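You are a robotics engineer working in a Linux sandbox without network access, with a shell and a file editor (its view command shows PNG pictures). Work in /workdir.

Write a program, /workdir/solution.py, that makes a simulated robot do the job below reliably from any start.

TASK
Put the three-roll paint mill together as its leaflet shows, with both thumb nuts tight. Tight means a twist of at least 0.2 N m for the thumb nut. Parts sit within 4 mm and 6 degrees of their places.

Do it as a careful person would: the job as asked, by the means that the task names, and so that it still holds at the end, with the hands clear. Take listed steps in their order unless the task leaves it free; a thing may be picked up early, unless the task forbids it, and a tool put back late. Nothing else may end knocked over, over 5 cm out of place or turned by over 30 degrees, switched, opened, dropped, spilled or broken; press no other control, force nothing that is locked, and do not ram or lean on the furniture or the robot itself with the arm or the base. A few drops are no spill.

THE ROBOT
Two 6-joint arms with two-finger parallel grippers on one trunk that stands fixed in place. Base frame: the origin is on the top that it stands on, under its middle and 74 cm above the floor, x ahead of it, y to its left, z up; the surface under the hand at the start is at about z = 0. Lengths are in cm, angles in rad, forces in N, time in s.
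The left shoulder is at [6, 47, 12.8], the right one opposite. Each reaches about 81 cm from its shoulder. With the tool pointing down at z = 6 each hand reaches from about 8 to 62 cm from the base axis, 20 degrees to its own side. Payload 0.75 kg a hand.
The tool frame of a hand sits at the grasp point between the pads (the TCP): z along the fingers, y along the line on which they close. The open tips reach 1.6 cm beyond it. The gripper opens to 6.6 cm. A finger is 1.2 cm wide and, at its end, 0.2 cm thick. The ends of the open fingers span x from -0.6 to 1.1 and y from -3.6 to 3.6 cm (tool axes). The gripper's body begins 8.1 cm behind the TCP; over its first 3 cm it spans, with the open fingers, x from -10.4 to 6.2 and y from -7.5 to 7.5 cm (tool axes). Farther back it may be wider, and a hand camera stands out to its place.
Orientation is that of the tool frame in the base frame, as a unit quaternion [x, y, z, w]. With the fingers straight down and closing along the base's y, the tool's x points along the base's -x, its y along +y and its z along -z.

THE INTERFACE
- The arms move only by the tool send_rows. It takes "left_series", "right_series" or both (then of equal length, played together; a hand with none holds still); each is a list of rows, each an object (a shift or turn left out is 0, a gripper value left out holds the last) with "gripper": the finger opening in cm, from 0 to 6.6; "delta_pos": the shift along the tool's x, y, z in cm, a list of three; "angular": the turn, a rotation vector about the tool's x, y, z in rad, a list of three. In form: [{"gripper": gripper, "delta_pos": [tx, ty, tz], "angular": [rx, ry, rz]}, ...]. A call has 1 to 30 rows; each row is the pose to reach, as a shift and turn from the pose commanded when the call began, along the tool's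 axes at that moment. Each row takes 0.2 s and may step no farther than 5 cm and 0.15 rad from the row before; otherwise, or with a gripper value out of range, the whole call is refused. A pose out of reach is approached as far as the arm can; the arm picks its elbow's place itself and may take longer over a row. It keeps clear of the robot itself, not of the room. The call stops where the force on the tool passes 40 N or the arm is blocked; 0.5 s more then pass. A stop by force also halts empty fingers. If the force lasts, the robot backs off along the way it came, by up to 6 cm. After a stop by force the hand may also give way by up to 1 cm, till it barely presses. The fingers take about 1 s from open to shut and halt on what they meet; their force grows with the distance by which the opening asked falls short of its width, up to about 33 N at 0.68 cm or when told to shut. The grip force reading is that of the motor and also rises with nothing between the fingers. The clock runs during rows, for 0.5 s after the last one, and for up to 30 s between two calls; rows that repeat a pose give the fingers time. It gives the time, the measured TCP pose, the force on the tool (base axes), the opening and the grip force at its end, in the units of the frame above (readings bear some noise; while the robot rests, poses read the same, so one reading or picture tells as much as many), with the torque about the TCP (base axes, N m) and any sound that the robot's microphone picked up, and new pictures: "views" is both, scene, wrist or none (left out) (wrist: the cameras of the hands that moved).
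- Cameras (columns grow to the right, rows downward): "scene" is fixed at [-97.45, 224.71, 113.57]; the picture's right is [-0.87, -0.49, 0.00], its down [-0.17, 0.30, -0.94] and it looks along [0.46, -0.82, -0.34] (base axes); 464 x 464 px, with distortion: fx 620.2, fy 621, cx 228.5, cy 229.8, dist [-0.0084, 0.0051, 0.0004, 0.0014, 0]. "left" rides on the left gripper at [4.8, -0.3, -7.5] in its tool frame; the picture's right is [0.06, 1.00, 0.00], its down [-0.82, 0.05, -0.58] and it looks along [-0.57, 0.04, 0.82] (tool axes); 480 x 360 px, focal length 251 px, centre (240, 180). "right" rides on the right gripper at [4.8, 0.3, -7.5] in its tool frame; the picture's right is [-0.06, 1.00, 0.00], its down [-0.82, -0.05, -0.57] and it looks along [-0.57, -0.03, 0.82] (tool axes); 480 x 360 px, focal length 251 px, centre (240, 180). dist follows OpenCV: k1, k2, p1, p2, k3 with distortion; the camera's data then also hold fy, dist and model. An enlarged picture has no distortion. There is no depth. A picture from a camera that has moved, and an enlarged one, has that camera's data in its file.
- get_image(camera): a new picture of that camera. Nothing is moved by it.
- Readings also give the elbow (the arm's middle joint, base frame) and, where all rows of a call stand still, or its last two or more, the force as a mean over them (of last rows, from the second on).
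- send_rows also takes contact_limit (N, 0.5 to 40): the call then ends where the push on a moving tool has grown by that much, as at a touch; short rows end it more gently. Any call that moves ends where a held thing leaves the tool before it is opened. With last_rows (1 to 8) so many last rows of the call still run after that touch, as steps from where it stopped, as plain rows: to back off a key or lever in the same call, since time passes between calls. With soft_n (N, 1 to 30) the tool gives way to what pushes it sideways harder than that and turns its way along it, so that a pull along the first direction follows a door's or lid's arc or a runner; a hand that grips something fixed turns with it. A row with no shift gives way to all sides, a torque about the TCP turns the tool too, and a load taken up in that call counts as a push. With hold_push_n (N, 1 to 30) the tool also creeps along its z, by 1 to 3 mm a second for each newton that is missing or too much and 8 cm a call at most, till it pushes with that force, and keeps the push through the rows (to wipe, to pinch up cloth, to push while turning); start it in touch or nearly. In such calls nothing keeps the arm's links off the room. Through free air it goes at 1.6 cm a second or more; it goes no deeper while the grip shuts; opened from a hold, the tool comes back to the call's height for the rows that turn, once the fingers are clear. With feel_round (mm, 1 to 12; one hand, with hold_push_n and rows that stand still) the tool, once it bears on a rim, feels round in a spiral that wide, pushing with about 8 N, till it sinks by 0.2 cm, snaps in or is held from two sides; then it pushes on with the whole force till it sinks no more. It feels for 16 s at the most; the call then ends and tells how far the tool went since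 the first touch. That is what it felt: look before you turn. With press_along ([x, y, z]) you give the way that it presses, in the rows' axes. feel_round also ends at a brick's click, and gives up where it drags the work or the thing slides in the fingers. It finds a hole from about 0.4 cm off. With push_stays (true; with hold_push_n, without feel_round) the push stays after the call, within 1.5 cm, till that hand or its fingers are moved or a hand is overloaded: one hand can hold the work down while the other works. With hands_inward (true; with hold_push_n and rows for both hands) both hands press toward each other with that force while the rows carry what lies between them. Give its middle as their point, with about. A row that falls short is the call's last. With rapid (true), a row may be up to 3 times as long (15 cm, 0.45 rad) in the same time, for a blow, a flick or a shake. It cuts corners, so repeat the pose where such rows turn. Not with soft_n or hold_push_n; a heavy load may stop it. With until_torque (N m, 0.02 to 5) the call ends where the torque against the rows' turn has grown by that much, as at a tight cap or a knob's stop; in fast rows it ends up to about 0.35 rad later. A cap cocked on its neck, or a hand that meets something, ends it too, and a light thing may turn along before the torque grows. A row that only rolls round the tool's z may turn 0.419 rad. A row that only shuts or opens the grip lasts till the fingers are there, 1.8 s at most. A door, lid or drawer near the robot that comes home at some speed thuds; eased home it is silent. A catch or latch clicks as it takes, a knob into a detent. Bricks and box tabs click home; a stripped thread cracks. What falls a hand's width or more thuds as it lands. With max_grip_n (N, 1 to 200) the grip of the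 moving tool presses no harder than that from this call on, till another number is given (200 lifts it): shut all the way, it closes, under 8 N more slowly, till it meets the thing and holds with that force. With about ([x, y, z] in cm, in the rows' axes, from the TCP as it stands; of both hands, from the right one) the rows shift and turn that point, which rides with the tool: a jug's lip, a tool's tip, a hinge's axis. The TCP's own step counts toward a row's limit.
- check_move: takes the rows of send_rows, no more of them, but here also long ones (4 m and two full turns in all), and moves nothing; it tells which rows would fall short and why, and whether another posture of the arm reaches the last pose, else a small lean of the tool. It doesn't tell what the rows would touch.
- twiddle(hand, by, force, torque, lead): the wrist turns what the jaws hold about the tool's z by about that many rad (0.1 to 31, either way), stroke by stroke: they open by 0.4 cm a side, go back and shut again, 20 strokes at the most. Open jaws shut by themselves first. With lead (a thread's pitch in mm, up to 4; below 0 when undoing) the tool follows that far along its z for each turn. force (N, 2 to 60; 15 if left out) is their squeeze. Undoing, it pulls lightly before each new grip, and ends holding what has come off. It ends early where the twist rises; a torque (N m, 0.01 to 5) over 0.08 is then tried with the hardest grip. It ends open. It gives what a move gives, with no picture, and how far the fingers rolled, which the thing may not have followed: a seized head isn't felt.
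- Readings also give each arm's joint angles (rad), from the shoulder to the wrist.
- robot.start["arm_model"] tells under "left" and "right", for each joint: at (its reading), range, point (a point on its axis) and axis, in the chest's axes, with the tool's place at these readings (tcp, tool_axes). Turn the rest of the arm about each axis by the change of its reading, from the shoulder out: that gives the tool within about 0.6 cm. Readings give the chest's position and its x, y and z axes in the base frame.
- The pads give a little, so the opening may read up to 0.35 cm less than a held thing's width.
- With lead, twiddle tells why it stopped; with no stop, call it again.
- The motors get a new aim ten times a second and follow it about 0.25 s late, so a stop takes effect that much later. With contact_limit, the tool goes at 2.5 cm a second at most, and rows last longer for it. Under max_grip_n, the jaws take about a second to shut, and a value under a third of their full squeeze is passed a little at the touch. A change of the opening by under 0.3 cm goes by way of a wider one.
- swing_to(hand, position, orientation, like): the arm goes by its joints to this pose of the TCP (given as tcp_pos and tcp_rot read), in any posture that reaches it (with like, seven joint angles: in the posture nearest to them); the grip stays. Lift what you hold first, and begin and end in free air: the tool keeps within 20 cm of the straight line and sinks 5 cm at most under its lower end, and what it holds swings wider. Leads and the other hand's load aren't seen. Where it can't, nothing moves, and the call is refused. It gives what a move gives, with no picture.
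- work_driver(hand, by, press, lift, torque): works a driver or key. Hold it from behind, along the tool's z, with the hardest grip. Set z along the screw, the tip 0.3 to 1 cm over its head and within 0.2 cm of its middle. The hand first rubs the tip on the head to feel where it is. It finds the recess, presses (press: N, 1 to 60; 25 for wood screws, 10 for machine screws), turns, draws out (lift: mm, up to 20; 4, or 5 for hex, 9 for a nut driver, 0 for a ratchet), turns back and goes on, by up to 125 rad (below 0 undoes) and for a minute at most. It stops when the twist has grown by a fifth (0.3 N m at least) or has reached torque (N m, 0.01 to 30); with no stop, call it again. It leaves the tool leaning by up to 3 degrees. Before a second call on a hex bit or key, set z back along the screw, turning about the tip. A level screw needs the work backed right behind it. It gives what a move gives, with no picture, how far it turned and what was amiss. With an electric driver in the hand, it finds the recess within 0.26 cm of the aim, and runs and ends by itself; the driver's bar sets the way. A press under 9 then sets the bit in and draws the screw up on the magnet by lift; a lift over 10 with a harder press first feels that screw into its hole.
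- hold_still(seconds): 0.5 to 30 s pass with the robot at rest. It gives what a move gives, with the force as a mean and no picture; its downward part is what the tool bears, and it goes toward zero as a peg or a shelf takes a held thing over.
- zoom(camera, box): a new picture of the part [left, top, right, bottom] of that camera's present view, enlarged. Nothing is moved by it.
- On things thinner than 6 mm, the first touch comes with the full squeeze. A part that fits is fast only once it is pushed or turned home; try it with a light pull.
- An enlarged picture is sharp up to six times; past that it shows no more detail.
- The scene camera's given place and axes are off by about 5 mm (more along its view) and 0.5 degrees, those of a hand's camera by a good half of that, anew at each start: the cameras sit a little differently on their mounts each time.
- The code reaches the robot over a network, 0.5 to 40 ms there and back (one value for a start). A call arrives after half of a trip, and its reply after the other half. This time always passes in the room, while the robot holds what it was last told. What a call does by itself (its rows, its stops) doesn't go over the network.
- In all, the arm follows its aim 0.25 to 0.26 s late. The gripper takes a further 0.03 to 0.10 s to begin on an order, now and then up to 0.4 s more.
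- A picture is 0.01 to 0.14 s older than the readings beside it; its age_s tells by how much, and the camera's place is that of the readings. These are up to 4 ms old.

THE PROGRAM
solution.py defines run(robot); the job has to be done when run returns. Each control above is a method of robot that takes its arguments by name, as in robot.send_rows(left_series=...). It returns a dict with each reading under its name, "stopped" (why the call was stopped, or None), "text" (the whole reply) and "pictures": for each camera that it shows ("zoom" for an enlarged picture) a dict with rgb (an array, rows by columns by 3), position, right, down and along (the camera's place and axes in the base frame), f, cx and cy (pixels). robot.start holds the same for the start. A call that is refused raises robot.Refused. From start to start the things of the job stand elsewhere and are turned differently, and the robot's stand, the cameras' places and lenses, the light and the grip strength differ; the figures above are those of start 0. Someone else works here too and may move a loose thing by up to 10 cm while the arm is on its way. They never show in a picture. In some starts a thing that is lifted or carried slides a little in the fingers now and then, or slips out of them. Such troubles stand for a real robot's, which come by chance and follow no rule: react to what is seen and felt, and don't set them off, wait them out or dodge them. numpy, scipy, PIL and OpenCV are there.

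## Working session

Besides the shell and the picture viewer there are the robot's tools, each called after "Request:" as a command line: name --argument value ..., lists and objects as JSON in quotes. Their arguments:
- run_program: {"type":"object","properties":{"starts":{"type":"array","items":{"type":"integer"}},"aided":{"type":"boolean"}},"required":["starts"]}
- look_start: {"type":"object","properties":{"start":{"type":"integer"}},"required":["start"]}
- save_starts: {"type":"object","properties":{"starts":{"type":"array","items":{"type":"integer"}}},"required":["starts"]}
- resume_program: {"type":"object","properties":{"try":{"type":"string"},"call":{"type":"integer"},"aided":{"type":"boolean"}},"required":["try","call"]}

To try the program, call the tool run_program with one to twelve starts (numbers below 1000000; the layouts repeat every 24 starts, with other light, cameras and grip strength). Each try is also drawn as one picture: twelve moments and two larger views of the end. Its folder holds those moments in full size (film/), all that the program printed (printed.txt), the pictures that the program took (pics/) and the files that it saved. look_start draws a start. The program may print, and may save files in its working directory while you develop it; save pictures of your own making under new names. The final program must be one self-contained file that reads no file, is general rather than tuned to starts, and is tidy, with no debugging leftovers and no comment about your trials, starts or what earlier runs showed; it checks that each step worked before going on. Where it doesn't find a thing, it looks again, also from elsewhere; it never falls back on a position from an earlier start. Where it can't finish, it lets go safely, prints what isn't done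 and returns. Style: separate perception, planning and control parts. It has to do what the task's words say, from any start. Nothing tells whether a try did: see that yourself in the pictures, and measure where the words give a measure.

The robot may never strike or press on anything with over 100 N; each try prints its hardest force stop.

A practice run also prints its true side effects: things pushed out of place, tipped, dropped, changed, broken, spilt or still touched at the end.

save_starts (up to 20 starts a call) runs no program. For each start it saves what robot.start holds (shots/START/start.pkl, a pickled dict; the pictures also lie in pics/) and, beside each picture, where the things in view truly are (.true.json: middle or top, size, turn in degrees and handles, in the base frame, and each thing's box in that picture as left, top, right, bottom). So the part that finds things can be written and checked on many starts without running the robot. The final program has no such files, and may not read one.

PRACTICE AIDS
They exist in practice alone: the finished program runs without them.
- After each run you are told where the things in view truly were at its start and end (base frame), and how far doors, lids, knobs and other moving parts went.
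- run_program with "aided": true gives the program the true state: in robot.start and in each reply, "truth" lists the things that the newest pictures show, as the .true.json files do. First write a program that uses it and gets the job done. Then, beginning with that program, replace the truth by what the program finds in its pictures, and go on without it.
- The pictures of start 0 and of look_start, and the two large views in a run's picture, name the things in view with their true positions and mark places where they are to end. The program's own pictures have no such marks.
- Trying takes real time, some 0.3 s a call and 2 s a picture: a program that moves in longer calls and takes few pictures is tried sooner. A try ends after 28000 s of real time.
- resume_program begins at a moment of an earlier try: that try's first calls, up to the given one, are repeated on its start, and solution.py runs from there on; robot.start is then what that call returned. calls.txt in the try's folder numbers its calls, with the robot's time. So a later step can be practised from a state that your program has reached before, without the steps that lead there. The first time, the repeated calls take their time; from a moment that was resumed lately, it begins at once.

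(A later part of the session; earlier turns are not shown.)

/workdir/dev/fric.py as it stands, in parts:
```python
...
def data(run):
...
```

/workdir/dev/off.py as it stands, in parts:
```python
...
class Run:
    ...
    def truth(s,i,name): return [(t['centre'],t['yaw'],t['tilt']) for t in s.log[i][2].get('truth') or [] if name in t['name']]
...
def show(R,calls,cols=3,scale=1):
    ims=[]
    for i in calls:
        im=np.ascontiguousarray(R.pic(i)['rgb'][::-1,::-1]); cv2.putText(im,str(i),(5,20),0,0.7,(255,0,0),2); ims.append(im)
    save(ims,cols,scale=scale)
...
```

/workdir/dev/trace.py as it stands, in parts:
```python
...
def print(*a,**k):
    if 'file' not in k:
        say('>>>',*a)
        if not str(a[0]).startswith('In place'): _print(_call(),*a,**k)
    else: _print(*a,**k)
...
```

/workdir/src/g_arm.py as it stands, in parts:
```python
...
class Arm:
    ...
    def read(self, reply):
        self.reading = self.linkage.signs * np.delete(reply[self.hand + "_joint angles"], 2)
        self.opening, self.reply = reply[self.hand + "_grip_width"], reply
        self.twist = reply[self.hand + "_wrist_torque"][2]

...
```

Request:
run_program --starts '[1,3,5,10]' --aided true

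```text
start 1: the program ran to its end; ended at 1300 s after 811 calls; force stops 0; side effects: none; picture: runs/036_start1/film.png
truly, at the start (base frame, cm): two-gear roll middle [34.9, 17.5, 3.4], turned -90.0 degrees; brass-gear roll middle [19.3, 17.3, 2.3], turned -128.0 degrees; black-gear roll middle [42.1, 17.8, 3.4], turned -90.0 degrees; bearing comb middle [20.3, -22.7, 1.9], turned 158.0 degrees; bearing comb middle [16.7, 4.8, 1.9], turned 65.0 degrees; steel hopper middle [35.7, -43.5, 2.0], turned 171.0 degrees; steel apron chute middle [53.7, -36.2, 0.9], turned 120.0 degrees; roll mill crank middle [33.4, -34.0, 5.1], turned 90.0 degrees; thumb nut middle [22.0, -37.4, 0.8], turned 43.0 degrees; thumb nut middle [17.1, -6.7, 0.8], turned -86.0 degrees; leaflet middle [57.7, -3.4, 13.3], turned -88.0 degrees; piston middle [32.4, 32.5, 4.1], turned -90.0 degrees; palm knob middle [23.9, 34.0, 1.2], turned 90.0 degrees; steel barrel middle [33.4, 40.5, 3.1], turned -90.0 degrees; brass screw cap middle [24.4, 41.0, 0.8], turned 90.0 degrees
truly, at the end (base frame, cm): two-gear roll middle [33.4, -4.1, 7.3], turned -90.0 degrees; brass-gear roll middle [37.5, -4.7, 7.3], turned -90.0 degrees; black-gear roll middle [29.3, -3.5, 7.3], turned -90.0 degrees; bearing comb middle [33.4, -9.5, 9.8], turned -91.0 degrees; bearing comb middle [33.4, 1.7, 9.8], turned -90.0 degrees; steel hopper middle [35.6, -4.0, 11.5], turned -90.0 degrees; steel apron chute middle [23.4, -4.1, 4.9], turned -90.0 degrees; roll mill crank middle [41.4, -15.3, 5.1], turned 99.0 degrees; thumb nut middle [31.4, -9.6, 11.3], turned -139.0 degrees; thumb nut middle [31.3, 1.6, 11.3], turned 40.0 degrees; steel barrel middle [33.4, 40.5, 3.1], turned -90.0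 degrees; brass screw cap middle [24.4, 41.0, 0.8], turned 90.0 degrees; piston middle [32.4, 32.5, 4.1], turned -90.0 degrees; palm knob middle [23.9, 34.0, 1.2], turned 90.0 degrees; leaflet middle [59.7, 53.0, 13.3], turned -90.0 degrees
811 cpu 56

start 3: the program ran to its end; ended at 1499 s after 905 calls; force stops 0; side effects: none; picture: runs/036_start3/film.png
truly, at the start (base frame, cm): two-gear roll middle [34.9, 17.5, 3.4], turned -90.0 degrees; brass-gear roll middle [19.6, 8.4, 2.3], turned 63.0 degrees; black-gear roll middle [32.9, -5.2, 3.2], turned 166.0 degrees; bearing comb middle [35.6, -20.7, 1.9], turned 9.0 degrees; bearing comb middle [15.9, -27.7, 1.9], turned 70.0 degrees; steel hopper middle [49.0, -26.3, 2.0], turned 120.0 degrees; steel apron chute middle [48.2, -45.5, 0.9], turned -119.0 degrees; roll mill crank middle [33.4, -34.0, 5.1], turned 90.0 degrees; thumb nut middle [17.6, -7.4, 0.8], turned 0.0 degrees; thumb nut middle [21.9, -40.8, 0.8], turned 137.0 degrees; steel barrel middle [33.4, 40.5, 3.1], turned -90.0 degrees; leaflet middle [59.8, 53.0, 13.3], turned -90.0 degrees; piston middle [32.4, 32.5, 4.1], turned -90.0 degrees; brass screw cap middle [24.4, 41.0, 0.8], turned 90.0 degrees; tube socket middle [40.9, 72.0, 2.1], turned -90.0 degrees; brass nozzle middle [23.9, 69.2, 2.9], turned -90.0 degrees
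truly, at the end (base frame, cm): two-gear roll middle [33.5, -4.2, 7.3], turned -90.0 degrees; brass-gear roll middle [37.5, -4.5, 7.3], turned -90.0 degrees; black-gear roll middle [29.3, -3.3, 7.3], turned -90.0 degrees; bearing comb middle [33.4, 1.7, 9.8], turned -90.0 degrees; bearing comb middle [33.4, -9.7, 9.8], turned -90.0 degrees; steel hopper middle [35.6, -4.0, 11.5], turned -90.0 degrees; steel apron chute middle [23.4, -3.9, 4.9], turned -90.0 degrees; roll mill crank middle [41.4, -15.2, 5.1], turned 82.0 degrees; thumb nut middle [31.3, 1.6, 11.3], turned -6.0 degrees; thumb nut middle [31.3, -9.6, 11.3], turned -71.0 degrees; steel barrel middle [33.4, 40.5, 3.1], turned -90.0 degrees; brass screw cap middle [24.4, 41.0, 0.8], turned 90.0 degrees; piston middle [32.4, 32.5, 4.1], turned -90.0 degrees; leaflet middle [59.8, 53.0, 13.3], turned -90.0 degrees; brass nozzle middle [23.9, 69.2, 2.9], turned -90.0 degrees; yoke middle [33.4, 72.8, 1.6], turned -90.0 degrees
107 Trouble: no hand can get at the black-gear roll
905 cpu 83

start 5: the program ran to its end; ended at 1433 s after 896 calls; force stops 0; side effects: none; picture: runs/036_start5/film.png
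truly, at the start (base frame, cm): two-gear roll middle [34.9, 17.5, 3.4], turned -90.0 degrees; brass-gear roll middle [11.7, -1.2, 2.3], turned -100.0 degrees; black-gear roll middle [52.6, 14.2, 2.0], turned -78.0 degrees; bearing comb middle [18.4, -24.6, 1.9], turned -74.0 degrees; bearing comb middle [47.4, -30.8, 1.9], turned 32.0 degrees; steel hopper middle [45.1, -18.9, 2.0], turned 164.0 degrees; steel apron chute middle [34.0, -40.9, 0.9], turned -120.0 degrees; roll mill crank middle [33.4, -34.0, 5.1], turned 90.0 degrees; thumb nut middle [27.8, -23.8, 0.8], turned 115.0 degrees; thumb nut middle [32.8, -17.5, 0.8], turned -47.0 degrees; steel barrel middle [33.4, 40.5, 3.1], turned -90.0 degrees; leaflet middle [59.7, 53.0, 13.3], turned -90.0 degrees; piston middle [32.4, 32.5, 4.1], turned -90.0 degrees; brass screw cap middle [24.4, 41.0, 0.8], turned 90.0 degrees; palm knob middle [23.9, 34.0, 1.2], turned 90.0 degrees; tube socket middle [40.9, 72.0, 2.1], turned -90.0 degrees
truly, at the end (base frame, cm): two-gear roll middle [33.4, -4.1, 7.3], turned -90.0 degrees; brass-gear roll middle [37.5, -4.5, 7.3], turned -90.0 degrees; black-gear roll middle [29.3, -3.5, 7.3], turned -90.0 degrees; bearing comb middle [33.4, 1.7, 9.8], turned -90.0 degrees; bearing comb middle [33.5, -9.6, 9.8], turned -90.0 degrees; steel hopper middle [49.3, -17.8, 1.8], turned 145.0 degrees; steel apron chute middle [34.0, -40.9, 0.9], turned -120.0 degrees; roll mill crank middle [33.4, -34.0, 5.1], turned 90.0 degrees; thumb nut middle [31.4, -9.6, 11.3], turned 19.0 degrees; thumb nut middle [31.3, 1.6, 11.3], turned -139.0 degrees; steel barrel middle [33.4, 40.5, 3.1], turned -90.0 degrees; leaflet middle [64.8, -4.9, 13.3], turned -90.0 degrees; brass screw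 cap middle [24.4, 41.0, 0.8], turned 90.0 degrees; piston middle [32.4, 32.5, 4.1], turned -90.0 degrees; palm knob middle [23.9, 34.0, 1.2], turned 90.0 degrees; leaflet middle [59.7, 53.0, 13.3], turned -90.0 degrees
88 Trouble: the fingers read 1.8 cm, which is not the two-gear roll
118 Trouble: the fingers read 4.7 cm, which is not the two-gear roll
156 Trouble: the fingers read 4.7 cm, which is not the two-gear roll
808 Trouble: stopped in row 15 (right hand): the held thing left the tool
829 Trouble: the hopper does not show where it was
845 Trouble: the hopper is not where it was
896 Trouble: the hopper is not where it was
896 5, in assemble
    self.finish()
    ~~~~~~~~~~~^^
  File "solution.py", line 2262, in finish
    self.persist(self.fill, kind, seat)
    ~~~~~~~~~~~~^^^^^^^^^^^^^^^^^^^^^^^
  File "solution.py", line 2251, in persist
    raise Trouble("giving up after %d attempts" % self.ATTEMPTS)
<run_path>.Trouble: giving up after 4 attempts

896 cpu 70

start 10: the program ran to its end; ended at 1146 s after 695 calls; force stops 0; side effects: none; picture: runs/036_start10/film.png
truly, at the start (base frame, cm): two-gear roll middle [43.0, 26.2, 2.3], turned 167.0 degrees; brass-gear roll middle [20.4, 13.5, 2.3], turned 78.0 degrees; black-gear roll middle [34.8, -2.4, 3.2], turned 12.0 degrees; bearing comb middle [40.2, -36.7, 1.9], turned -14.0 degrees; bearing comb middle [33.3, -48.4, 1.9], turned -104.0 degrees; steel hopper middle [42.2, -21.4, 2.0], turned 19.0 degrees; steel apron chute middle [63.1, -39.4, 0.9], turned 138.0 degrees; roll mill crank middle [33.4, -34.0, 5.1], turned 90.0 degrees; thumb nut middle [49.6, -30.2, 0.8], turned -77.0 degrees; thumb nut middle [25.2, -38.3, 0.8], turned 168.0 degrees; steel barrel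 middle [33.4, 40.5, 3.1], turned -90.0 degrees; brass screw cap middle [24.4, 41.0, 0.8], turned 90.0 degrees; piston middle [32.4, 32.5, 4.1], turned -90.0 degrees; palm knob middle [23.9, 34.0, 1.2], turned 90.0 degrees; brass nozzle middle [23.9, 69.2, 2.9], turned -90.0 degrees; leaflet middle [59.8, 53.0, 13.3], turned -90.0 degrees
truly, at the end (base frame, cm): two-gear roll middle [33.4, -4.0, 7.3], turned -90.0 degrees; brass-gear roll middle [37.5, -4.5, 7.3], turned -90.0 degrees; black-gear roll middle [29.3, -3.3, 7.3], turned -90.0 degrees; bearing comb middle [33.4, 1.6, 9.8], turned -91.0 degrees; bearing comb middle [33.4, -9.5, 9.8], turned -89.0 degrees; steel hopper middle [42.2, -21.4, 2.0], turned 19.0 degrees; steel apron chute middle [63.1, -39.4, 0.9], turned 138.0 degrees; roll mill crank middle [33.4, -34.0, 5.1], turned 90.0 degrees; thumb nut middle [31.3, 1.6, 11.3], turned -139.0 degrees; thumb nut middle [25.2, -38.3, 0.8], turned 168.0 degrees; leaflet middle [64.5, -2.1, 13.3], turned -87.0 degrees; piston middle [32.4, 32.5, 4.1], turned -90.0 degrees; palm knob middle [23.9, 34.0, 1.2], turned 90.0 degrees; steel barrel middle [33.4, 40.5, 3.1], turned -90.0 degrees; brass screw cap middle [24.4, 41.0, 0.8], turned 90.0 degrees
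469 Trouble: stopped in row 2 (right hand): the held thing left the tool
498 Trouble: stopped in row 6 (left hand): the held thing left the tool
521 Trouble: the thumb nut does not show where it was
695 Trouble: stopped in row 9 (left hand): the held thing left the tool
695 5, in assemble
    self.finish()
    ~~~~~~~~~~~^^
  File "solution.py", line 2262, in finish
    self.persist(self.fill, kind, seat)
    ~~~~~~~~~~~~^^^^^^^^^^^^^^^^^^^^^^^
  File "solution.py", line 2251, in persist
    raise Trouble("giving up after %d attempts" % self.ATTEMPTS)
<run_path>.Trouble: giving up after 4 attempts

695 cpu 55
```

```bash
cd /workdir; head -60 runs/036_start5/trace.txt | cut -c1-170; echo ......; awk '/TAKE hopper/,0' runs/036_start5/trace.txt | cut -c1-170 | head -40
```

```text
66 SURVEY [('crank', [34.0, -34.0, 5.0]), ('two-g', [35.0, 18.0, 3.0]), ('brass', [12.0, -1.0, 2.0]), ('black', [52.0, 14.0, 2.0]), ('apron', [34.0, -41.0, 1.0]), ('hoppe
66 CHECKPOINT 0 call 66
66 CHECKPOINT 0 call 66
73   refind two-gear roll True m0.58 [35.17 17.73  3.26] y-89 moved 0.2 true [34.9, 17.5, 3.4] y-90 t0
73 TAKE two-gear roll left slant 0 at [ 0.   0.4 -0.7] open 5.4 cost 0.7 out [[0.0, 0.0, 5.0]]
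77    measure s0.62 n458 d[0.06 0.   0.11] [ 0.7 -0.   0.1] a0.59 [35.23 17.74  3.37] y-89 true [34.9, 17.5, 3.4] y-90 t0
81    measure s0.65 n414 d[-0.02 -0.04  0.02] [-0.5 -0.   0. ] a0.08 [35.2  17.7   3.39] y-89 true [34.9, 17.5, 3.4] y-90 t0
88 >>> Trouble: the fingers read 1.8 cm, which is not the two-gear roll
99   refind two-gear roll True m0.69 [38.86 17.81  3.19] y-90 moved 6.6 true [38.5, 17.6, 3.4] y-90 t130
99 TAKE two-gear roll left slant 30 at [ 0.35  0.4  -0.61] open 6.0 cost 2.6 out [[0.0, 0.0, 5.0]]
104    measure s0.58 n477 d[0.11 0.01 0.18] [ 1.  -0.1  0.8] a0.50 [38.97 17.82  3.37] y-89 true [38.5, 17.6, 3.4] y-90 t130
109    measure s0.63 n410 d[-0.05  0.03 -0.  ] [-0.7  0.  -0.5] a0.01 [38.91 17.85  3.37] y-89 true [38.5, 17.6, 3.4] y-90 t130
117     unsettled 0.15 [-0.03 -0.15  0.28] [-0.92  0.25  1.99  0.69  0.68  0.15]
118 >>> Trouble: the fingers read 4.7 cm, which is not the two-gear roll
132   refind two-gear roll True m0.61 [38.79 17.82  3.24] y-89 moved 0.2 true [38.5, 17.7, 3.4] y-90 t131
132 TAKE two-gear roll right slant 47 at [ 0.28  0.83 -0.48] open 6.0 cost 0.9 out [[0.0, 0.0, 5.0]]
138    measure s0.48 n356 d[-0.26  0.13  0.12] [0.1 0.  0.2] a0.84 [38.52 17.95  3.36] y-89 true [38.5, 17.7, 3.4] y-90 t131
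144    measure s0.58 n413 d[ 0.01 -0.15 -0.03] [-0.3  0.  -0.1] a0.36 [38.53 17.8   3.32] y-89 true [38.5, 17.7, 3.4] y-90 t131
150     unsettled 0.15 [ 0.   -0.09 -0.3 ] [ 1.14  0.93  0.89 -0.2   0.53 -0.48]
155     unsettled 0.15 [0.05 0.02 0.41] [ 1.14  1.01  0.75 -0.17  0.58 -0.51]
156 >>> Trouble: the fingers read 4.7 cm, which is not the two-gear roll
173   refind two-gear roll True m0.61 [38.8  17.53  3.28] y-89 moved 0.7 true [38.5, 17.4, 3.4] y-90 t127
173 TAKE two-gear roll left slant 0 at [ 0.   2.8 -0.7] open 6.0 cost 1.0 out [[0.0, 0.0, 5.0]]
177    measure s0.71 n325 d[ 0.06 -0.19  0.09] [ 0.8 -0.1  0.1] a0.55 [38.87 17.33  3.37] y-89 true [38.5, 17.4, 3.4] y-90 t127
182    measure s0.64 n365 d[0.05 0.   0.04] [ 0.4 -0.1 -0. ] a0.43 [38.92 17.34  3.41] y-89 true [38.5, 17.4, 3.4] y-90 t127
192    held s0.52 n149 d[0.01 0.05 0.01] [-1.2  0.  -0.2] w 3.95 [38.76 17.59  7.94] y-89 true [38.4, 17.6, 8.0] y-90 t128
192  SET DOWN [14.   14.    2.72]
196    held s0.49 n153 d[-0.02  0.06 -0.15] [ 1.4  0.  -0.2] w 3.95 [14.26 14.16  7.62] y-30 true [13.9, 13.8, 7.7] y-30 t127
198     push [0.   0.   1.02] -> [-0.13  0.07  0.88] [-1.7, 0.2, -0.8]
199     push [ 0.08 -0.04 -0.02] -> [-0.01  0.07 -0.15] [-0.5, -1.0, 1.6]
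200     push [ 0.09 -0.09 -1.05] -> [ 0.17  0.01 -0.42] [-0.9, 4.9, 24.9]
201     push [-0.02 -0.09 -1.32] -> [ 0.08 -0.1  -0.5 ] [1.3, 7.9, 24.0]
212   refind two-gear roll True m0.62 [14.02 14.08  2.3 ] y-30 moved 0.2 true [13.7, 13.6, 2.2] y-30 t127
212 TAKE two-gear roll left slant 3 at [ 0.   0.4 -0.7] open 6.0 cost 0.0 out [[0.0, 0.0, 5.0]]
216    measure s0.66 n436 d[-0.08 -0.03  0.03] [0.3 0.1 0. ] a0.18 [14.   14.    2.33] y-30 true [13.7, 13.6, 2.2] y-30 t127
220    measure s0.68 n408 d[-0.01  0.   -0.05] [-0.4 -0.  -0. ] a-0.14 [13.99 13.99  2.28] y-30 true [13.7, 13.6, 2.2] y-30 t127
228    held s0.61 n187 d[-0.02 -0.14 -0.16] [-2.   0.  -0.2] w 3.95 [14.02 14.07  6.72] y-30 true [13.7, 13.7, 6.8] y-30 t126
231    held s0.46 n217 d[-0.01  0.06  0.14] [1.3 0.  0.1] w 3.95 [33.35 -4.19 13.99] y-89 true [33.2, -4.4, 14.0] y-89 t112
231    frame True s0.77 n220 d[-0.06  0.02  0.  ] [ 0.1 -0.1 -0. ]
237    held s0.58 n232 d[ 0. -0. -0.] [0.4 0.  0. ] w 3.95 [33.73 -3.92 13.53] y-89 true [33.4, -4.2, 13.5] y-90 t111
237    frame True s0.85 n174 d[0.1  0.01 0.05] [-0.1 -0.1  0. ]
237  SEAT short 0.0 [-1.16  0.81  0.6   0.24  1.63  0.44]
240     push [0.   0.   5.58] -> [-0.05  0.09  5.65] [8.3, -17.9, -1.5]
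241     push [ 0.03 -0.06  5.1 ] -> [-0.05 -0.19  5.53] [0.5, 0.0, -3.7]
242     push [0.06 0.06 4.98] -> [-0.14  0.01  5.02] [2.0, -5.7, -1.1]
243     push [0.14 0.06 4.47] -> [-0.02  0.03  4.28] [1.2, -3.5, -2.0]
244     push [0.15 0.04 3.73] -> [-0.15 -0.    3.72] [8.6, -17.8, -1.6]
245     push [0.24 0.04 3.17] -> [-0.01  0.19  2.54] [5.1, -10.2, -1.9]
246     push [ 0.25 -0.07  1.99] -> [0.   0.03 2.19] [-5.1, 7.8, -4.9]
247     push [ 0.25 -0.09  1.64] -> [ 0.04 -0.11  2.08] [-1.4, 1.1, -0.7]
249     rub [ 0.22 -0.03  1.45] -> [-0.14  0.03  1.35] [8.2, -15.9, -3.9]
250    held s0.69 n229 d[ 0.01 -0.    0.01] [ 0.1 -0.  -0. ] w 3.95 [33.46 -3.74  8.52] y-90 true [33.4, -4.0, 8.6] y-90 t111
251     push [-0.14  0.03  0.81] -> [-0.01  0.27  0.45] [5.7, -8.8, -3.1]
252     push [-0.22 -0.11 -0.1 ] -> [-0.03  0.08  0.39] [-5.2, 11.7, -5.2]
254     rub [-0.28 -0.14 -0.24] -> [-0.01 -0.02  0.13] [9.8, -16.4, -3.1]
255    held s0.71 n216 d[ 0.   -0.1  -0.02] [0.6 0.  0. ] w 3.95 [33.6  -3.89  7.27] y-89 true [33.4, -4.1, 7.4] y-90 t111
256     push [-0.   -0.12 -0.44] -> [-0.05 -0.12  0.18] [6.6, -14.4, -2.4]
257    held s0.75 n204 d[-0.    0.01 -0.  ] [0.7 0.  0. ] w 3.95 [33.55 -3.88  7.34] y-89 true [33.4, -4.1, 7.3] y-90 t110
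257    misfit left 0.18 across 0.12 angle 0.2
265    frame True s0.81 n532 d[-0.05 -0.01 -0.  ] [-0.1 -0.1  0.1]
......
791 TAKE hopper right slant 0 at [0.  1.5 3.1] open 6.6 cost 0.0 out [[0.0, 0.0, 11.0]]
795    measure s0.71 n1053 d[ 0.08 -0.02 -0.17] [-0.1 -0.2 -0.1] a0.24 [ 45.4  -18.63   1.86] y163 true [45.1, -18.9, 2.0] y164 t0
800    measure s0.69 n1098 d[-0.05  0.03  0.09] [ 0.1  0.1 -0. ] a0.06 [ 45.45 -18.59   1.95] y163 true [45.1, -18.9, 2.0] y164 t0
808 >>> Trouble: stopped in row 15 (right hand): the held thing left the tool
820   refind hopper True m0.25 [ 49.42 -17.99   2.24] y144 moved 11.6 true [49.3, -17.8, 1.8] y145 t78
820 TAKE hopper right slant 2 at [0.  1.5 3.1] open 6.6 cost 0.0 out [[0.0, 0.0, 5.0]]
824    measure s0.32 n1053 d[-0.56  0.34 -0.21] [-1.1  2.8  0.4] a-0.48 [ 50.02 -17.74   2.04] y145 true [49.3, -17.8, 1.8] y145 t78
829    measure s0.29 n1074 d[-0.02 -0.06 -0.17] [-0.1  0.6  0.6] a-0.50 NONE true [49.3, -17.8, 1.8] y145 t78
829 >>> Trouble: the hopper does not show where it was
837   refind hopper False m0.00 [ 50.02 -17.74   2.04] y145 moved 0.0 true [49.3, -17.8, 1.8] y145 t78
841   refind hopper False m0.00 [ 50.02 -17.74   2.04] y145 moved 0.0 true [49.3, -17.8, 1.8] y145 t78
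845   refind hopper False m0.00 [ 50.02 -17.74   2.04] y145 moved 0.0 true [49.3, -17.8, 1.8] y145 t78
845 >>> Trouble: the hopper is not where it was
883 SURVEY [('crank', [34.0, -34.0, 5.0]), ('apron', [35.0, -41.0, 1.0]), ('hoppe', [50.0, -18.0, 2.0])] [33.61 -3.76  0.01]
889   refind hopper False m0.00 [ 49.53 -18.02   2.01] y147 moved 0.0 true [49.3, -17.8, 1.8] y145 t78
893   refind hopper False m0.00 [ 49.53 -18.02   2.01] y147 moved 0.0 true [49.3, -17.8, 1.8] y145 t78
896   refind hopper False m0.00 [ 49.53 -18.02   2.01] y147 moved 0.0 true [49.3, -17.8, 1.8] y145 t78
896 >>> Trouble: the hopper is not where it was
896 >>> 5, in assemble
    self.finish()
    ~~~~~~~~~~~^^
  File "solution.py", line 2262, in finish
    self.persist(self.fill, kind, seat)
    ~~~~~~~~~~~~^^^^^^^^^^^^^^^^^^^^^^^
  File "solution.py", line 2251, in persist
    raise Trouble("giving up after %d attempts" % self.ATTEMPTS)
<run_path>.Trouble: giving up after 4 attempts

896 >>> cpu 70
```

```bash
cd /workdir; awk '/TAKE thumb/,0' runs/036_start10/trace.txt | cut -c1-170 | grep -v "stroke h0.6" | head -90
```

```text
438 TAKE thumb nut right slant 0 at [0.  0.  0.3] open 4.5600000000000005 cost 0.2 out [[0.0, 0.0, 5.0]]
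443    measure s0.71 n179 d[ 0.1  -0.12  0.02] [-0.3  0.1 -0. ] a0.97 [ 49.14 -30.22   0.9 ] y-90 true [49.6, -30.2, 0.8] y-77 t0
446    measure s0.64 n200 d[ 0.02  0.   -0.04] [-0.  -0.1 -0. ] a0.98 [ 49.16 -30.22   0.86] y-90 true [49.6, -30.2, 0.8] y-77 t0
457    held s0.75 n80 d[-0.02 -0.03  0.  ] [-0.   0.1  0. ] w 2.46 [ 49.09 -30.33   5.94] y-90 true [49.5, -30.3, 5.7] y-77 t0
462    held s0.80 n78 d[-0.01 -0.02 -0.05] [ 0.   0.1 -0. ] w 2.43 [30.94  1.84 16.02] y-120 true [31.3, 1.8, 16.1] y-115 t1
462    frame True s0.75 n106 d[ 0.19 -0.14 -0.06] [-0.3 -0.1  0. ]
467     unsettled 0.20 [-0.14 -0.08 -0.33] [ 1.1   0.74  0.74 -0.    1.67 -2.55]
468    held s0.82 n75 d[ 0.06  0.09 -0.26] [ 1.5 -0.7  0. ] w 2.31 [30.79  1.68 12.14] y-120 true [31.3, 1.6, 12.1] y-127 t0
468    frame False s0.84 n54 d[-0.02 -0.03  0.02] [-0.   0.1  0. ]
469 >>> Trouble: stopped in row 2 (right hand): the held thing left the tool
482   refind thumb nut True m0.40 [30.31  2.28 13.52] y-114 moved 1.0 true [31.4, 1.6, 12.1] y-125 t0
482    misfit left 2.38 across 0.77 angle 4.3
482 TAKE thumb nut left slant 4 at [0.  0.  0.3] open 4.5600000000000005 cost 0.0 out [[0.0, 0.0, 5.0]]
486    measure s0.47 n177 d[ 0.64 -0.52 -0.66] [-1.1  0.8  1.8] a0.90 [30.64  1.59 12.8 ] y-113 true [31.4, 1.6, 12.1] y-125 t0
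490    measure s0.51 n190 d[ 0.03  0.02 -0.32] [-0.4  0.2  0.4] a0.90 [30.66  1.61 12.48] y-112 true [31.4, 1.6, 12.1] y-125 t0
498 >>> Trouble: stopped in row 6 (left hand): the held thing left the tool
510   refind thumb nut False m0.00 [30.71  1.54 15.01] y-112 moved 0.0 true [31.3, 1.6, 12.1] y-120 t0
514   refind thumb nut False m0.00 [30.71  1.54 15.01] y-112 moved 0.0 true [31.3, 1.6, 12.1] y-120 t0
517   refind thumb nut True m0.54 [30.23  2.9  14.7 ] y-112 moved 1.5 true [31.3, 1.6, 12.1] y-120 t0
517    misfit left 3.56 across 1.32 angle 7.8
517 TAKE thumb nut left slant 14 at [ 0.1  -0.18  0.44] open 4.5600000000000005 cost 0.6 out [[0.0, 0.0, 5.0]]
521    measure s0.29 n138 d[ 1.15 -0.96 -1.44] [ 1.2  1.6 -0.4] a0.46 NONE true [31.3, 1.6, 12.1] y-120 t0
521 >>> Trouble: the thumb nut does not show where it was
530   refind thumb nut False m0.00 [30.23  2.9  14.7 ] y-112 moved 0.0 true [31.3, 1.6, 12.1] y-120 t0
534   refind thumb nut True m0.46 [30.45  2.85 14.4 ] y-113 moved 0.4 true [31.3, 1.6, 12.1] y-120 t0
534    misfit left 3.26 across 1.19 angle 9.7
534 TAKE thumb nut left slant 12 at [ 0.1  -0.18  0.44] open 4.5600000000000005 cost 0.6 out [[0.0, 0.0, 5.0]]
538    measure s0.40 n212 d[ 0.57 -0.22 -0.85] [ 0.7  1.  -0. ] a0.74 [30.79  2.53 13.45] y-113 true [31.3, 1.6, 12.1] y-120 t0
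544    measure s0.35 n214 d[ 0.12 -0.21 -0.46] [ 0.3  0.4 -0.1] a0.79 [30.76  2.36 12.96] y-113 true [31.3, 1.6, 12.1] y-120 t0
553    held s0.72 n69 d[ 0.   -0.08 -0.1 ] [-0.5 -0.5 -0.1] w 2.28 [30.75  2.25 17.74] y-113 true [31.3, 1.5, 17.1] y-110 t3
553  SET DOWN [8. 8. 0.]
556    held s0.83 n69 d[ 0.08 -0.11 -0.11] [-0.7 -0.7  0. ] w 2.28 [8.11 7.7  5.83] y-89 true [9.1, 7.2, 5.3] y-87 t9
558     push [0.   0.   0.98] -> [-0.07  0.17  0.69] [0.2, 0.8, 3.4]
559     push [ 0.04 -0.1  -0.21] -> [ 0.16 -0.27  0.07] [0.0, 3.1, 13.6]
560     push [-0.05  0.06 -0.83] -> [ 0.15 -0.42 -0.22] [1.7, 2.9, 16.6]
561     push [-0.14  0.31 -1.12] -> [ 0.12 -0.41 -0.23] [0.3, 0.1, 18.7]
572   refind thumb nut True m0.80 [8.42 7.41 0.94] y-90 moved 0.6 true [9.0, 7.4, 0.8] y-85 t0
572    misfit left -10.19 across 23.13 angle 0.4
572 TAKE thumb nut left slant 0 at [0.  0.  0.3] open 4.5600000000000005 cost 0.0 out [[0.0, 0.0, 5.0]]
578    measure s0.65 n177 d[-0.04 -0.1  -0.06] [ 0.1  0.1 -0. ] a0.99 [8.38 7.31 0.89] y-90 true [9.0, 7.4, 0.8] y-85 t0
581    measure s0.63 n194 d[-0.06 -0.02  0.07] [-0.2  0.1 -0. ] a0.99 [8.32 7.29 0.96] y-90 true [9.0, 7.4, 0.8] y-85 t0
589    held s0.85 n83 d[-0.   -0.02 -0.07] [ 0.  0. -0.] w 2.28 [8.42 7.21 6.01] y-89 true [9.0, 7.3, 5.8] y-82 t0
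592    held s0.90 n80 d[-0.01 -0.01 -0.2 ] [-0.5 -0.3 -0. ] w 2.28 [30.93  1.7  20.08] y89 true [31.3, 1.5, 20.2] y98 t0
592    frame True s0.62 n333 d[ 0.08  0.06 -0.06] [ 0.2 -0.2  0.2]
596    held s0.90 n82 d[ 0.01  0.01 -0.03] [ 0.  -0.1  0. ] w 2.28 [30.88  1.73 12.71] y89 true [31.4, 1.6, 12.8] y97 t1
596    frame True s0.66 n273 d[ 0.   -0.02  0.03] [-0.   0.2  0. ]
599    held s0.92 n80 d[-0.    0.    0.03] [ 0.7  0.4 -0. ] w 2.28 [30.65  1.79 13.17] y-121 true [31.2, 1.8, 13.2] y-113 t2
599    frame True s0.59 n249 d[-0.1  -0.13  0.02] [-0.1  0.  -0. ]
605    stroke h0.8 q6 -2.62 [ 0.06 -0.02  0.08] w 2.28 T -0.05 [7.2, -9.4, 1.3]
606    stroke h0.2 q6 -2.63 [-0.01 -0.11  0.74] w 2.28 T -0.12 [1.5, -2.1, 12.0]
609    stroke h0.4 q6 2.61 [ 0.03 -0.01  0.36] w 2.28 T 0.07 [5.2, -9.1, 2.1]
617    frame True s0.70 n266 d[ 0.1   0.03 -0.04] [ 0.  -0.   0.1]
619    measure s0.67 n166 d[ 0.01 -0.05  0.87] [-0.4 -0.1  0. ] a0.99 [30.81  1.78 12.01] y89 true [31.3, 1.6, 12.0] y-53 t0
619    misfit left 0.87 across 0.05 angle 0.5
622    frame True s0.71 n233 d[-0.09 -0.11  0.13] [-0.1 -0.1 -0. ]
695 >>> Trouble: stopped in row 9 (left hand): the held thing left the tool
695 >>> 5, in assemble
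    self.finish()
    ~~~~~~~~~~~^^
  File "solution.py", line 2262, in finish
    self.persist(self.fill, kind, seat)
    ~~~~~~~~~~~~^^^^^^^^^^^^^^^^^^^^^^^
  File "solution.py", line 2251, in persist
    raise Trouble("giving up after %d attempts" % self.ATTEMPTS)
<run_path>.Trouble: giving up after 4 attempts

695 >>> cpu 55
```

```bash
cd /workdir; awk '$1>=622' runs/036_start10/trace.txt | cut -c1-170 | head -14; grep -h -A3 -B9 tightness runs/036_start1/trace.txt | cut -c1-150 | head -40; cat dev/fric.py; cat dev/v.py
```

```text
622    frame True s0.71 n233 d[-0.09 -0.11  0.13] [-0.1 -0.1 -0. ]
631    stroke h0.6 q6 2.21 [ 0.04 -0.01  0.3 ] w 2.43 T 0.1 [3.5, -7.2, -0.2]
640    stroke h0.6 q6 2.21 [-0.04  0.04  0.07] w 2.28 T 0.09 [4.6, -9.9, 2.6]
649    stroke h0.6 q6 2.21 [0.12 0.04 0.22] w 2.28 T 0.14 [2.2, -5.8, 0.0]
658    stroke h0.6 q6 2.22 [0.03 0.   0.01] w 2.28 T 0.1 [5.6, -10.4, 1.4]
667    stroke h0.6 q6 2.21 [-0.06  0.02 -0.16] w 2.28 T 0.09 [3.9, -10.2, -0.7]
676    stroke h0.6 q6 2.22 [ 0.02 -0.    0.09] w 2.28 T 0.11 [5.0, -8.6, 0.1]
685    stroke h0.6 q6 2.21 [-0.13  0.07  0.11] w 2.46 T 0.17 [2.9, -7.9, -3.1]
695 >>> Trouble: stopped in row 9 (left hand): the held thing left the tool
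695 >>> 5, in assemble
    self.finish()
    ~~~~~~~~~~~^^
  File "solution.py", line 2262, in finish
    self.persist(self.fill, kind, seat)
455    frame True s0.76 n196 d[ 0.1  -0.03  0.12] [-0.1 -0.2  0.1]
461    stroke h0.6 q6 2.22 [ 0.01  0.1  -0.06] w 2.4 T 0.11 [5.7, -8.8, -0.7]
472    stroke h0.6 q6 2.22 [-0.06  0.11  0.09] w 2.26 T 0.11 [5.4, -10.6, 1.1]
481    stroke h0.6 q6 2.21 [0.04 0.07 0.09] w 2.26 T 0.09 [5.0, -7.7, -2.1]
492    stroke h0.6 q6 2.22 [ 0.16  0.02 -0.  ] w 2.28 T 0.1 [3.4, -7.5, 0.0]
502    stroke h0.6 q6 2.21 [-0.02  0.08 -0.07] w 2.26 T 0.09 [4.6, -6.9, -1.7]
511    stroke h0.6 q6 2.21 [0.21 0.08 0.13] w 2.28 T 0.08 [6.3, -11.1, 2.1]
519    STOP stopped in row 18 (left hand): the torque grew by the amount [0.1, -0.5, -0.8]
519    stroke h0.6 q6 1.73 [0.11 0.07 0.19] w 2.29 T -0.21 [0.1, -0.5, -0.8]
523   tightness 0.41
529    frame True s0.60 n275 d[-0.03 -0.02 -0.02] [ 0.  0. -0.]
531    measure s0.64 n167 d[ 0.01 -0.03  0.17] [ 1.  -0.1 -0. ] a1.00 [30.64  1.82 11.3 ] y-90 true [31.3, 1.6, 11.3] y40 t0
531    misfit left 0.17 across 0.03 angle 1.0
--
585    frame True s0.79 n124 d[ 0.06 -0.01 -0.01] [-0.  -0.1 -0. ]
591    stroke h0.6 q6 2.22 [ 0.08 -0.03 -0.08] w 2.42 T 0.07 [7.4, 10.9, -0.9]
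601    stroke h0.6 q6 2.21 [0.03 0.08 0.14] w 2.44 T 0.07 [3.0, 2.7, -0.1]
610    stroke h0.6 q6 2.22 [0.07 0.05 0.14] w 2.4 T 0.08 [3.8, 5.4, 0.4]
620    stroke h0.6 q6 2.22 [0.06 0.01 0.07] w 2.28 T 0.07 [7.1, 7.6, 0.7]
629    stroke h0.6 q6 2.21 [ 0.09 -0.05  0.02] w 2.28 T 0.04 [5.9, 8.1, 0.2]
638    stroke h0.6 q6 2.21 [ 0.05 -0.11 -0.05] w 2.26 T 0.13 [3.3, 4.6, -1.4]
646    STOP stopped in row 15 (right hand): the torque grew by the amoun [0.3, 1.1, -0.5]
646    stroke h0.6 q6 1.42 [ 0.1  -0.09  0.14] w 2.29 T -0.29 [0.3, 1.1, -0.5]
650   tightness 0.47
656    frame True s0.68 n291 d[-0.04  0.   -0.02] [-0.  0.  0.]
658    measure s0.68 n161 d[-0.01 -0.01  0.14] [-0.2 -0.1 -0. ] a0.98 [30.53 -9.44 11.28] y-30 true [31.4, -9.6, 11.3] y-139 t0
658    misfit left 0.14 across 0.02 angle 0.2
exec(open('/workdir/dev/off.py').read())
def data(run):
    log,_=pickle.load(open(f'/workdir/runs/{run}/log.pkl','rb')); out=[]
    for h in ('left','right'):
        L=Linkage(log[0][2],h); rd=lambda r:L.signs*np.delete(r[h+'_joint angles'],2)
        q=rd(log[0][2]); cmd=L.tool(q); qc=q; d=np.zeros(6)
        for i,(n,kw,r) in enumerate(log):
            if n!='send_rows' or h+'_series' not in kw: continue
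            P=[cmd@to_pose(np.r_[x.get('delta_pos',[0,0,0]),x.get('angular',[0,0,0])]) for x in kw[h+'_series']]; cmd=P[-1]
            q1=rd(r)
            if r['stopped'] or any('out of reach' in k for k in r): cmd=L.tool(q1); q=qc=q1; continue
            Q=[L.solve(p) for p in P]
            if any(x is None for x in Q): q=q1; continue
            Q=np.array([qc]+Q); mono=(np.abs(Q[-1]-Q[max(0,len(Q)-6)])>0.9*np.abs(np.diff(Q[max(0,len(Q)-6):],axis=0)).sum(0))
            dirn=np.sign(Q[-1]-Q[max(0,len(Q)-6)])*mono*(np.abs(Q[-1]-Q[max(0,len(Q)-6)])>0.035)
            out.append((h,i,q1,Q[-1]-q1,dirn,r[h+'_grip_width'],cmd[2,3])); q,qc=q1,Q[-1]
    return out
if __name__=='__main__':
  for run in ('034_start0','034_start2','034_start9','034_start16'):
    D=data(run)
    for h in ('left','right'):
        S=[x for x in D if x[0]==h and x[5]>6.4]; q=np.array([x[2] for x in S]); e=np.array([x[3] for x in S]); d=np.array([x[4] for x in S])
        t2=np.sin(q[:,1]+q[:,2]); t1=np.sin(q[:,1]+0.1)+0.8*t2; s=run[4:]+h[0]
        for j,t in ((0,0*t1),(1,t1),(2,t2),(4,0*t1)):
            m=d[:,j]!=0; A=np.column_stack([np.ones(len(t)),t,d[:,j],d[:,j]*t])[m]; c=np.linalg.lstsq(A,e[m,j]*1e3,rcond=None)[0]; res=e[m,j]*1e3-A@c
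            s+=' | j%d n%d %s sd%.1f'%(j,m.sum(),c.round(1),1.48*np.median(np.abs(res)))
        print(s)
exec(open('/workdir/dev/off.py').read())
R=Run(sys.argv[1]); calls=[int(a) for a in sys.argv[2:]]
calls=[max(i for i,c in R.index if i<=k) for k in calls]
show(R,calls,cols=min(3,len(calls)))
```

```bash
cd /workdir; cat > /tmp/a.py <<'E'
exec(open('/workdir/dev/off.py').read())
R=Run('036_start5')
for i in range(72,92): print(i,R.log[i][0],R.log[i][2].get('time'),R.log[i][2].get('left_tcp_pos'),R.log[i][2].get('left_grip_width'),R.truth(i,'two-gear'))
show(R,[76,80,95,103,108,137],3)
E
python3 /tmp/a.py
```

```text
72 get_image None None None [([34.9, 17.5, 3.4], -90.0, 0)]
73 zoom None None None [([34.9, 17.5, 3.4], -90.0, 0)]
74 send_rows 147.4 [32.26, 17.68, 19.18] 5.4 [([34.9, 17.5, 3.4], -90.0, 0)]
75 send_rows 152.0 [34.7, 18.11, 10.17] 5.4 [([34.9, 17.5, 3.4], -90.0, 0)]
76 get_image None None None [([34.9, 17.5, 3.4], -90.0, 0)]
77 zoom None None None [([34.9, 17.5, 3.4], -90.0, 0)]
78 send_rows 153.4 [34.83, 18.22, 7.89] 5.4 [([34.9, 17.5, 3.4], -90.0, 0)]
79 send_rows 154.4 [34.81, 18.26, 7.9] 5.4 [([34.9, 17.5, 3.4], -90.0, 0)]
80 get_image None None None [([34.9, 17.5, 3.4], -90.0, 0)]
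81 zoom None None None [([34.9, 17.5, 3.4], -90.0, 0)]
82 send_rows 155.5 [34.74, 18.0, 8.06] 5.4 [([34.9, 17.5, 3.4], -90.0, 0)]
83 send_rows 156.8 [34.62, 18.03, 6.17] 5.4 [([34.9, 17.5, 3.4], -90.0, 0)]
84 send_rows 157.7 [34.64, 18.03, 6.27] 5.4 [([34.9, 17.5, 3.4], -90.0, 0)]
85 send_rows 159.0 [34.95, 18.11, 4.4] 5.4 [([34.9, 17.5, 3.4], -90.0, 0)]
86 send_rows 159.9 [34.8, 18.12, 4.49] 5.4 [([34.9, 17.5, 3.4], -90.0, 0)]
87 send_rows 161.3 [34.8, 18.15, 4.51] 3.95 [([34.9, 17.5, 3.4], -90.0, 0)]
88 send_rows 163.4 [34.54, 18.05, 9.69] 1.82 [([38.5, 17.6, 3.4], -89.0, 126)]
89 send_rows 165.1 [34.54, 17.97, 9.82] 4.48 [([38.5, 17.6, 3.4], -90.0, 130)]
90 send_rows 166.2 [34.41, 18.07, 11.85] 4.48 [([38.5, 17.6, 3.4], -90.0, 130)]
91 send_rows 167.4 [34.3, 18.1, 13.9] 4.48 [([38.5, 17.6, 3.4], -90.0, 130)]
```

View /tmp/m0.png

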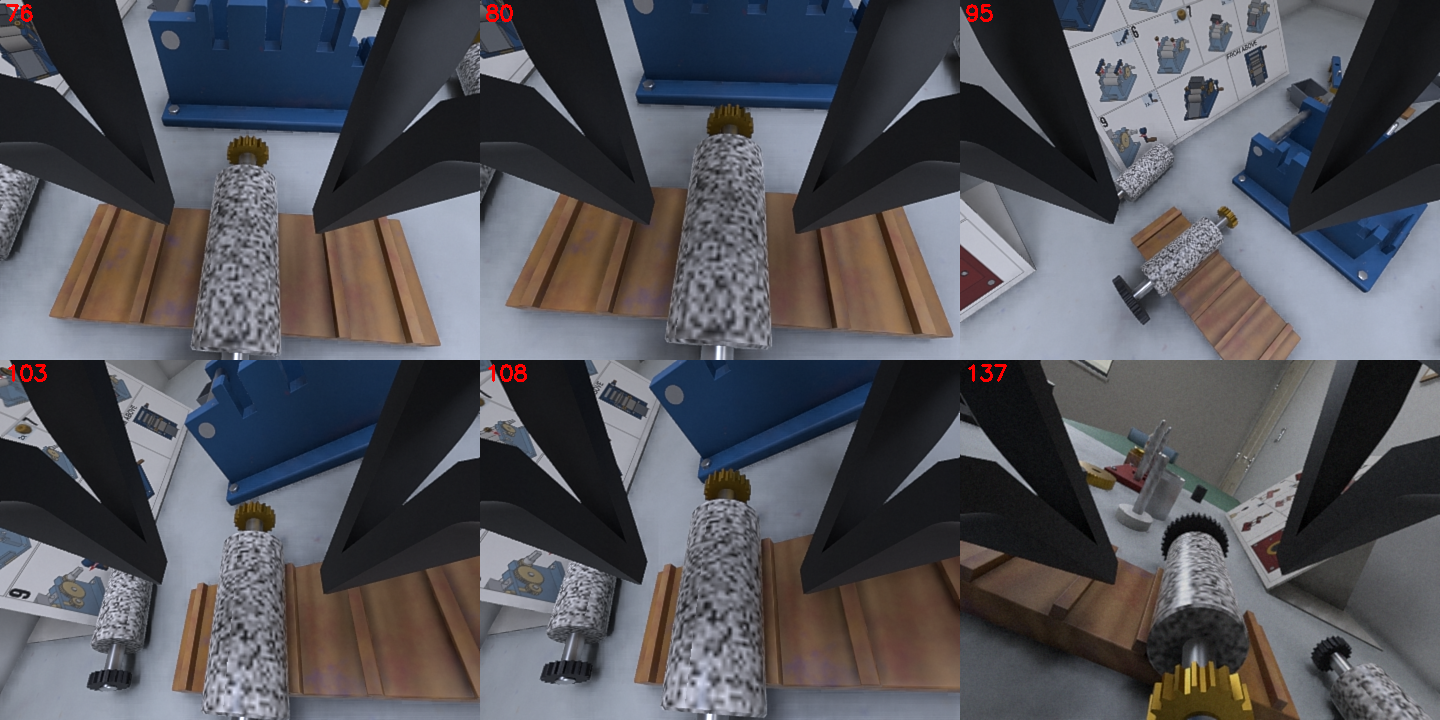

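```bash
cd /workdir; cat > /tmp/a.py <<'E'
exec(open('/workdir/dev/fric.py').read().split("if __name__")[0])
for run in ('034_start0','034_start2','034_start9','034_start16','034_start15','036_start1','036_start3','036_start5','036_start10'):
    D=data(run)
    for h in ('left','right'):
        S=[x for x in D if x[0]==h]; q=np.array([x[2] for x in S]); e=np.array([x[3] for x in S]); d=np.array([x[4] for x in S])
        s='%-9s'%(run[4:]+h[0])
        for j in range(6):
            if j==1:
                for lo,hi in ((-2,0),(0,0.4),(0.4,2)):
                    m=(q[:,1]>lo)&(q[:,1]<hi); p,n=m&(d[:,j]>0),m&(d[:,j]<0)
                    s+=' %s%.0f±%.0f'%('|' if lo<-1 else '',*( ((np.median(e[p,j])+np.median(e[n,j]))*500,(np.median(e[p,j])-np.median(e[n,j]))*500) if p.sum()>1 and n.sum()>1 else (np.nan,np.nan)))
                continue
            p,n=d[:,j]>0,d[:,j]<0
            s+=' | %.0f±%.1f'%((np.median(e[p,j])+np.median(e[n,j]))*500,(np.median(e[p,j])-np.median(e[n,j]))*500)
        print(s)
R=Run('036_start10')
for i in range(676,696):
    r=R.log[i][2]; print(i,len(R.log[i][1]['left_series']),R.log[i][1].get('until_torque'),r['left_tcp_pos'],r['left_joint angles'][6],r['left_grip_width'],r['left_gripper_force'],r['left_wrist_torque'][2],R.truth(i,'nut')[:1],(r['stopped'] or '')[:30])
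E
python3 /tmp/a.py 2>&1 | grep -v Warn
```

```text
  return _methods._mean(a, axis=axis, dtype=dtype,
  ret = ret.dtype.type(ret / rcount)
start0l   | -9±-6.4 |5±8 -0±11 -22±15 | -3±8.0 | -1±5.8 | 1±0.4 | 3±4.5
start0r   | -0±4.2 |-1±8 -8±13 -16±15 | 4±6.3 | 3±2.5 | -5±0.4 | 8±7.4
start2l   | 3±5.7 |nan±nan -16±12 nan±nan | -4±4.8 | nan±nan | -3±4.0 | 6±3.4
start2r   | -1±3.7 |-0±7 -9±11 -23±16 | -1±7.5 | 8±2.0 | -2±1.6 | 2±7.2
start9l   | 2±4.0 |nan±nan -16±13 nan±nan | -3±8.1 | -10±7.0 | -2±2.3 | 1±8.0
start9r   | -0±1.5 |-6±8 -10±11 -14±12 | -1±7.0 | -9±0.4 | 0±0.8 | 0±7.8
start16l  | -7±-6.4 |3±8 -1±12 -16±11 | -5±8.8 | -2±4.2 | -1±1.5 | 2±4.4
start16r  | 3±0.3 |-2±8 -2±10 -20±17 | -1±6.7 | 2±3.1 | -1±2.4 | 5±7.0
start15l  | 4±5.3 |-4±7 -16±9 -28±11 | -1±9.7 | -14±1.7 | -7±1.7 | 2±6.3
start15r  | -1±5.0 |nan±nan -12±11 -26±20 | 4±6.3 | 5±5.5 | -6±-0.7 | 1±7.6
start1l   | -11±-6.2 |7±11 0±11 -6±14 | -4±6.3 | 12±-8.1 | 1±0.7 | -1±7.1
start1r   | 2±1.3 |-4±8 -9±12 -15±7 | 4±5.9 | 6±4.4 | -2±1.4 | 2±7.4
start3l   | 3±3.4 |nan±nan -11±11 -23±12 | -1±6.7 | -8±-1.5 | -2±2.6 | 3±7.6
start3r   | -1±3.8 |0±8 -13±11 -16±12 | 0±8.8 | 10±1.0 | -3±1.8 | -1±7.8
start5l   | 3±2.2 |-1±5 -11±12 -30±24 | -2±6.4 | -16±0.4 | -1±2.3 | 4±8.0
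start5r   | -1±0.4 |2±7 -4±10 -18±15 | -3±7.0 | 6±-2.8 | -2±1.9 | -2±7.5
start10l  | 2±2.6 |-6±7 -1±8 -26±14 | -6±7.4 | -7±5.3 | -1±2.5 | -2±7.8
start10r  | 2±0.3 |-4±7 -11±10 -16±13 | -1±6.3 | 4±8.0 | -2±0.4 | 1±6.4
676 2 0.3 [30.57, 1.54, 13.04] -2.199 2.28 25.4 0.11 [([31.4, 1.6, 11.4], 105.0, 0)] 
677 3 None [30.5, 1.65, 13.08] -2.199 4.98 0.1 0.04 [([31.4, 1.6, 11.4], 105.0, 0)] 
678 20 None [31.08, 0.94, 13.37] 0.162 4.98 0.1 -0.06 [([31.4, 1.6, 11.4], 105.0, 0)] 
679 20 None [30.93, 1.69, 13.27] 2.52 4.98 0.1 -0.06 [([31.4, 1.6, 11.4], 105.0, 0)] 
680 2 None [30.91, 1.69, 13.28] 2.641 4.98 0.0 -0.07 [([31.4, 1.6, 11.4], 105.0, 0)] 
681 2 None [30.83, 1.89, 13.2] 2.641 4.98 0.2 0.05 [([31.4, 1.6, 11.4], 105.0, 0)] 
682 3 None [30.97, 1.8, 13.17] 2.641 2.28 25.0 0.04 [([31.4, 1.6, 11.4], 111.0, 0)] 
683 20 0.3 [31.19, 1.24, 13.16] 0.283 2.28 25.2 0.11 [([31.3, 1.6, 11.4], -23.0, 0)] 
684 20 0.3 [30.43, 1.48, 13.15] -2.075 2.46 24.6 0.22 [([31.3, 1.6, 11.3], -138.0, 0)] 
685 2 0.3 [30.41, 1.55, 13.15] -2.196 2.46 25.1 0.17 [([31.3, 1.6, 11.3], -138.0, 0)] 
686 3 None [30.36, 1.73, 13.17] -2.206 5.04 0.1 0.0 [([31.3, 1.6, 11.3], -138.0, 0)] 
687 20 None [31.03, 1.04, 13.43] 0.045 5.04 0.0 -0.05 [([31.3, 1.6, 11.3], -138.0, 0)] 
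688 20 None [30.92, 1.86, 13.43] 2.405 5.04 0.1 -0.07 [([31.3, 1.6, 11.3], -138.0, 0)] 
689 3 None [30.84, 1.83, 13.35] 2.646 5.04 0.0 -0.13 [([31.3, 1.6, 11.3], -138.0, 0)] 
690 2 None [30.85, 2.05, 13.32] 2.646 5.04 0.0 0.13 [([31.3, 1.6, 11.3], -138.0, 0)] 
691 2 None [30.95, 1.85, 13.13] 2.641 5.04 0.1 0.04 [([31.3, 1.6, 11.3], -138.0, 0)] 
692 3 None [30.94, 1.75, 13.14] 2.639 2.46 25.2 0.14 [([31.4, 1.6, 11.3], -138.0, 0)] 
693 20 0.3 [32.18, 0.3, 13.16] 0.288 1.77 24.9 0.35 [([31.3, 1.6, 11.3], -138.0, 0)] 
694 20 0.3 [30.71, -0.72, 13.25] -0.538 0.0 19.5 -0.08 [([31.3, 1.6, 11.3], -139.0, 0)] stopped in row 9 (left hand): 
695 3 None [30.64, -0.68, 13.36] -0.532 4.95 0.1 -0.06 [([31.3, 1.6, 11.3], -139.0, 0)] 
```

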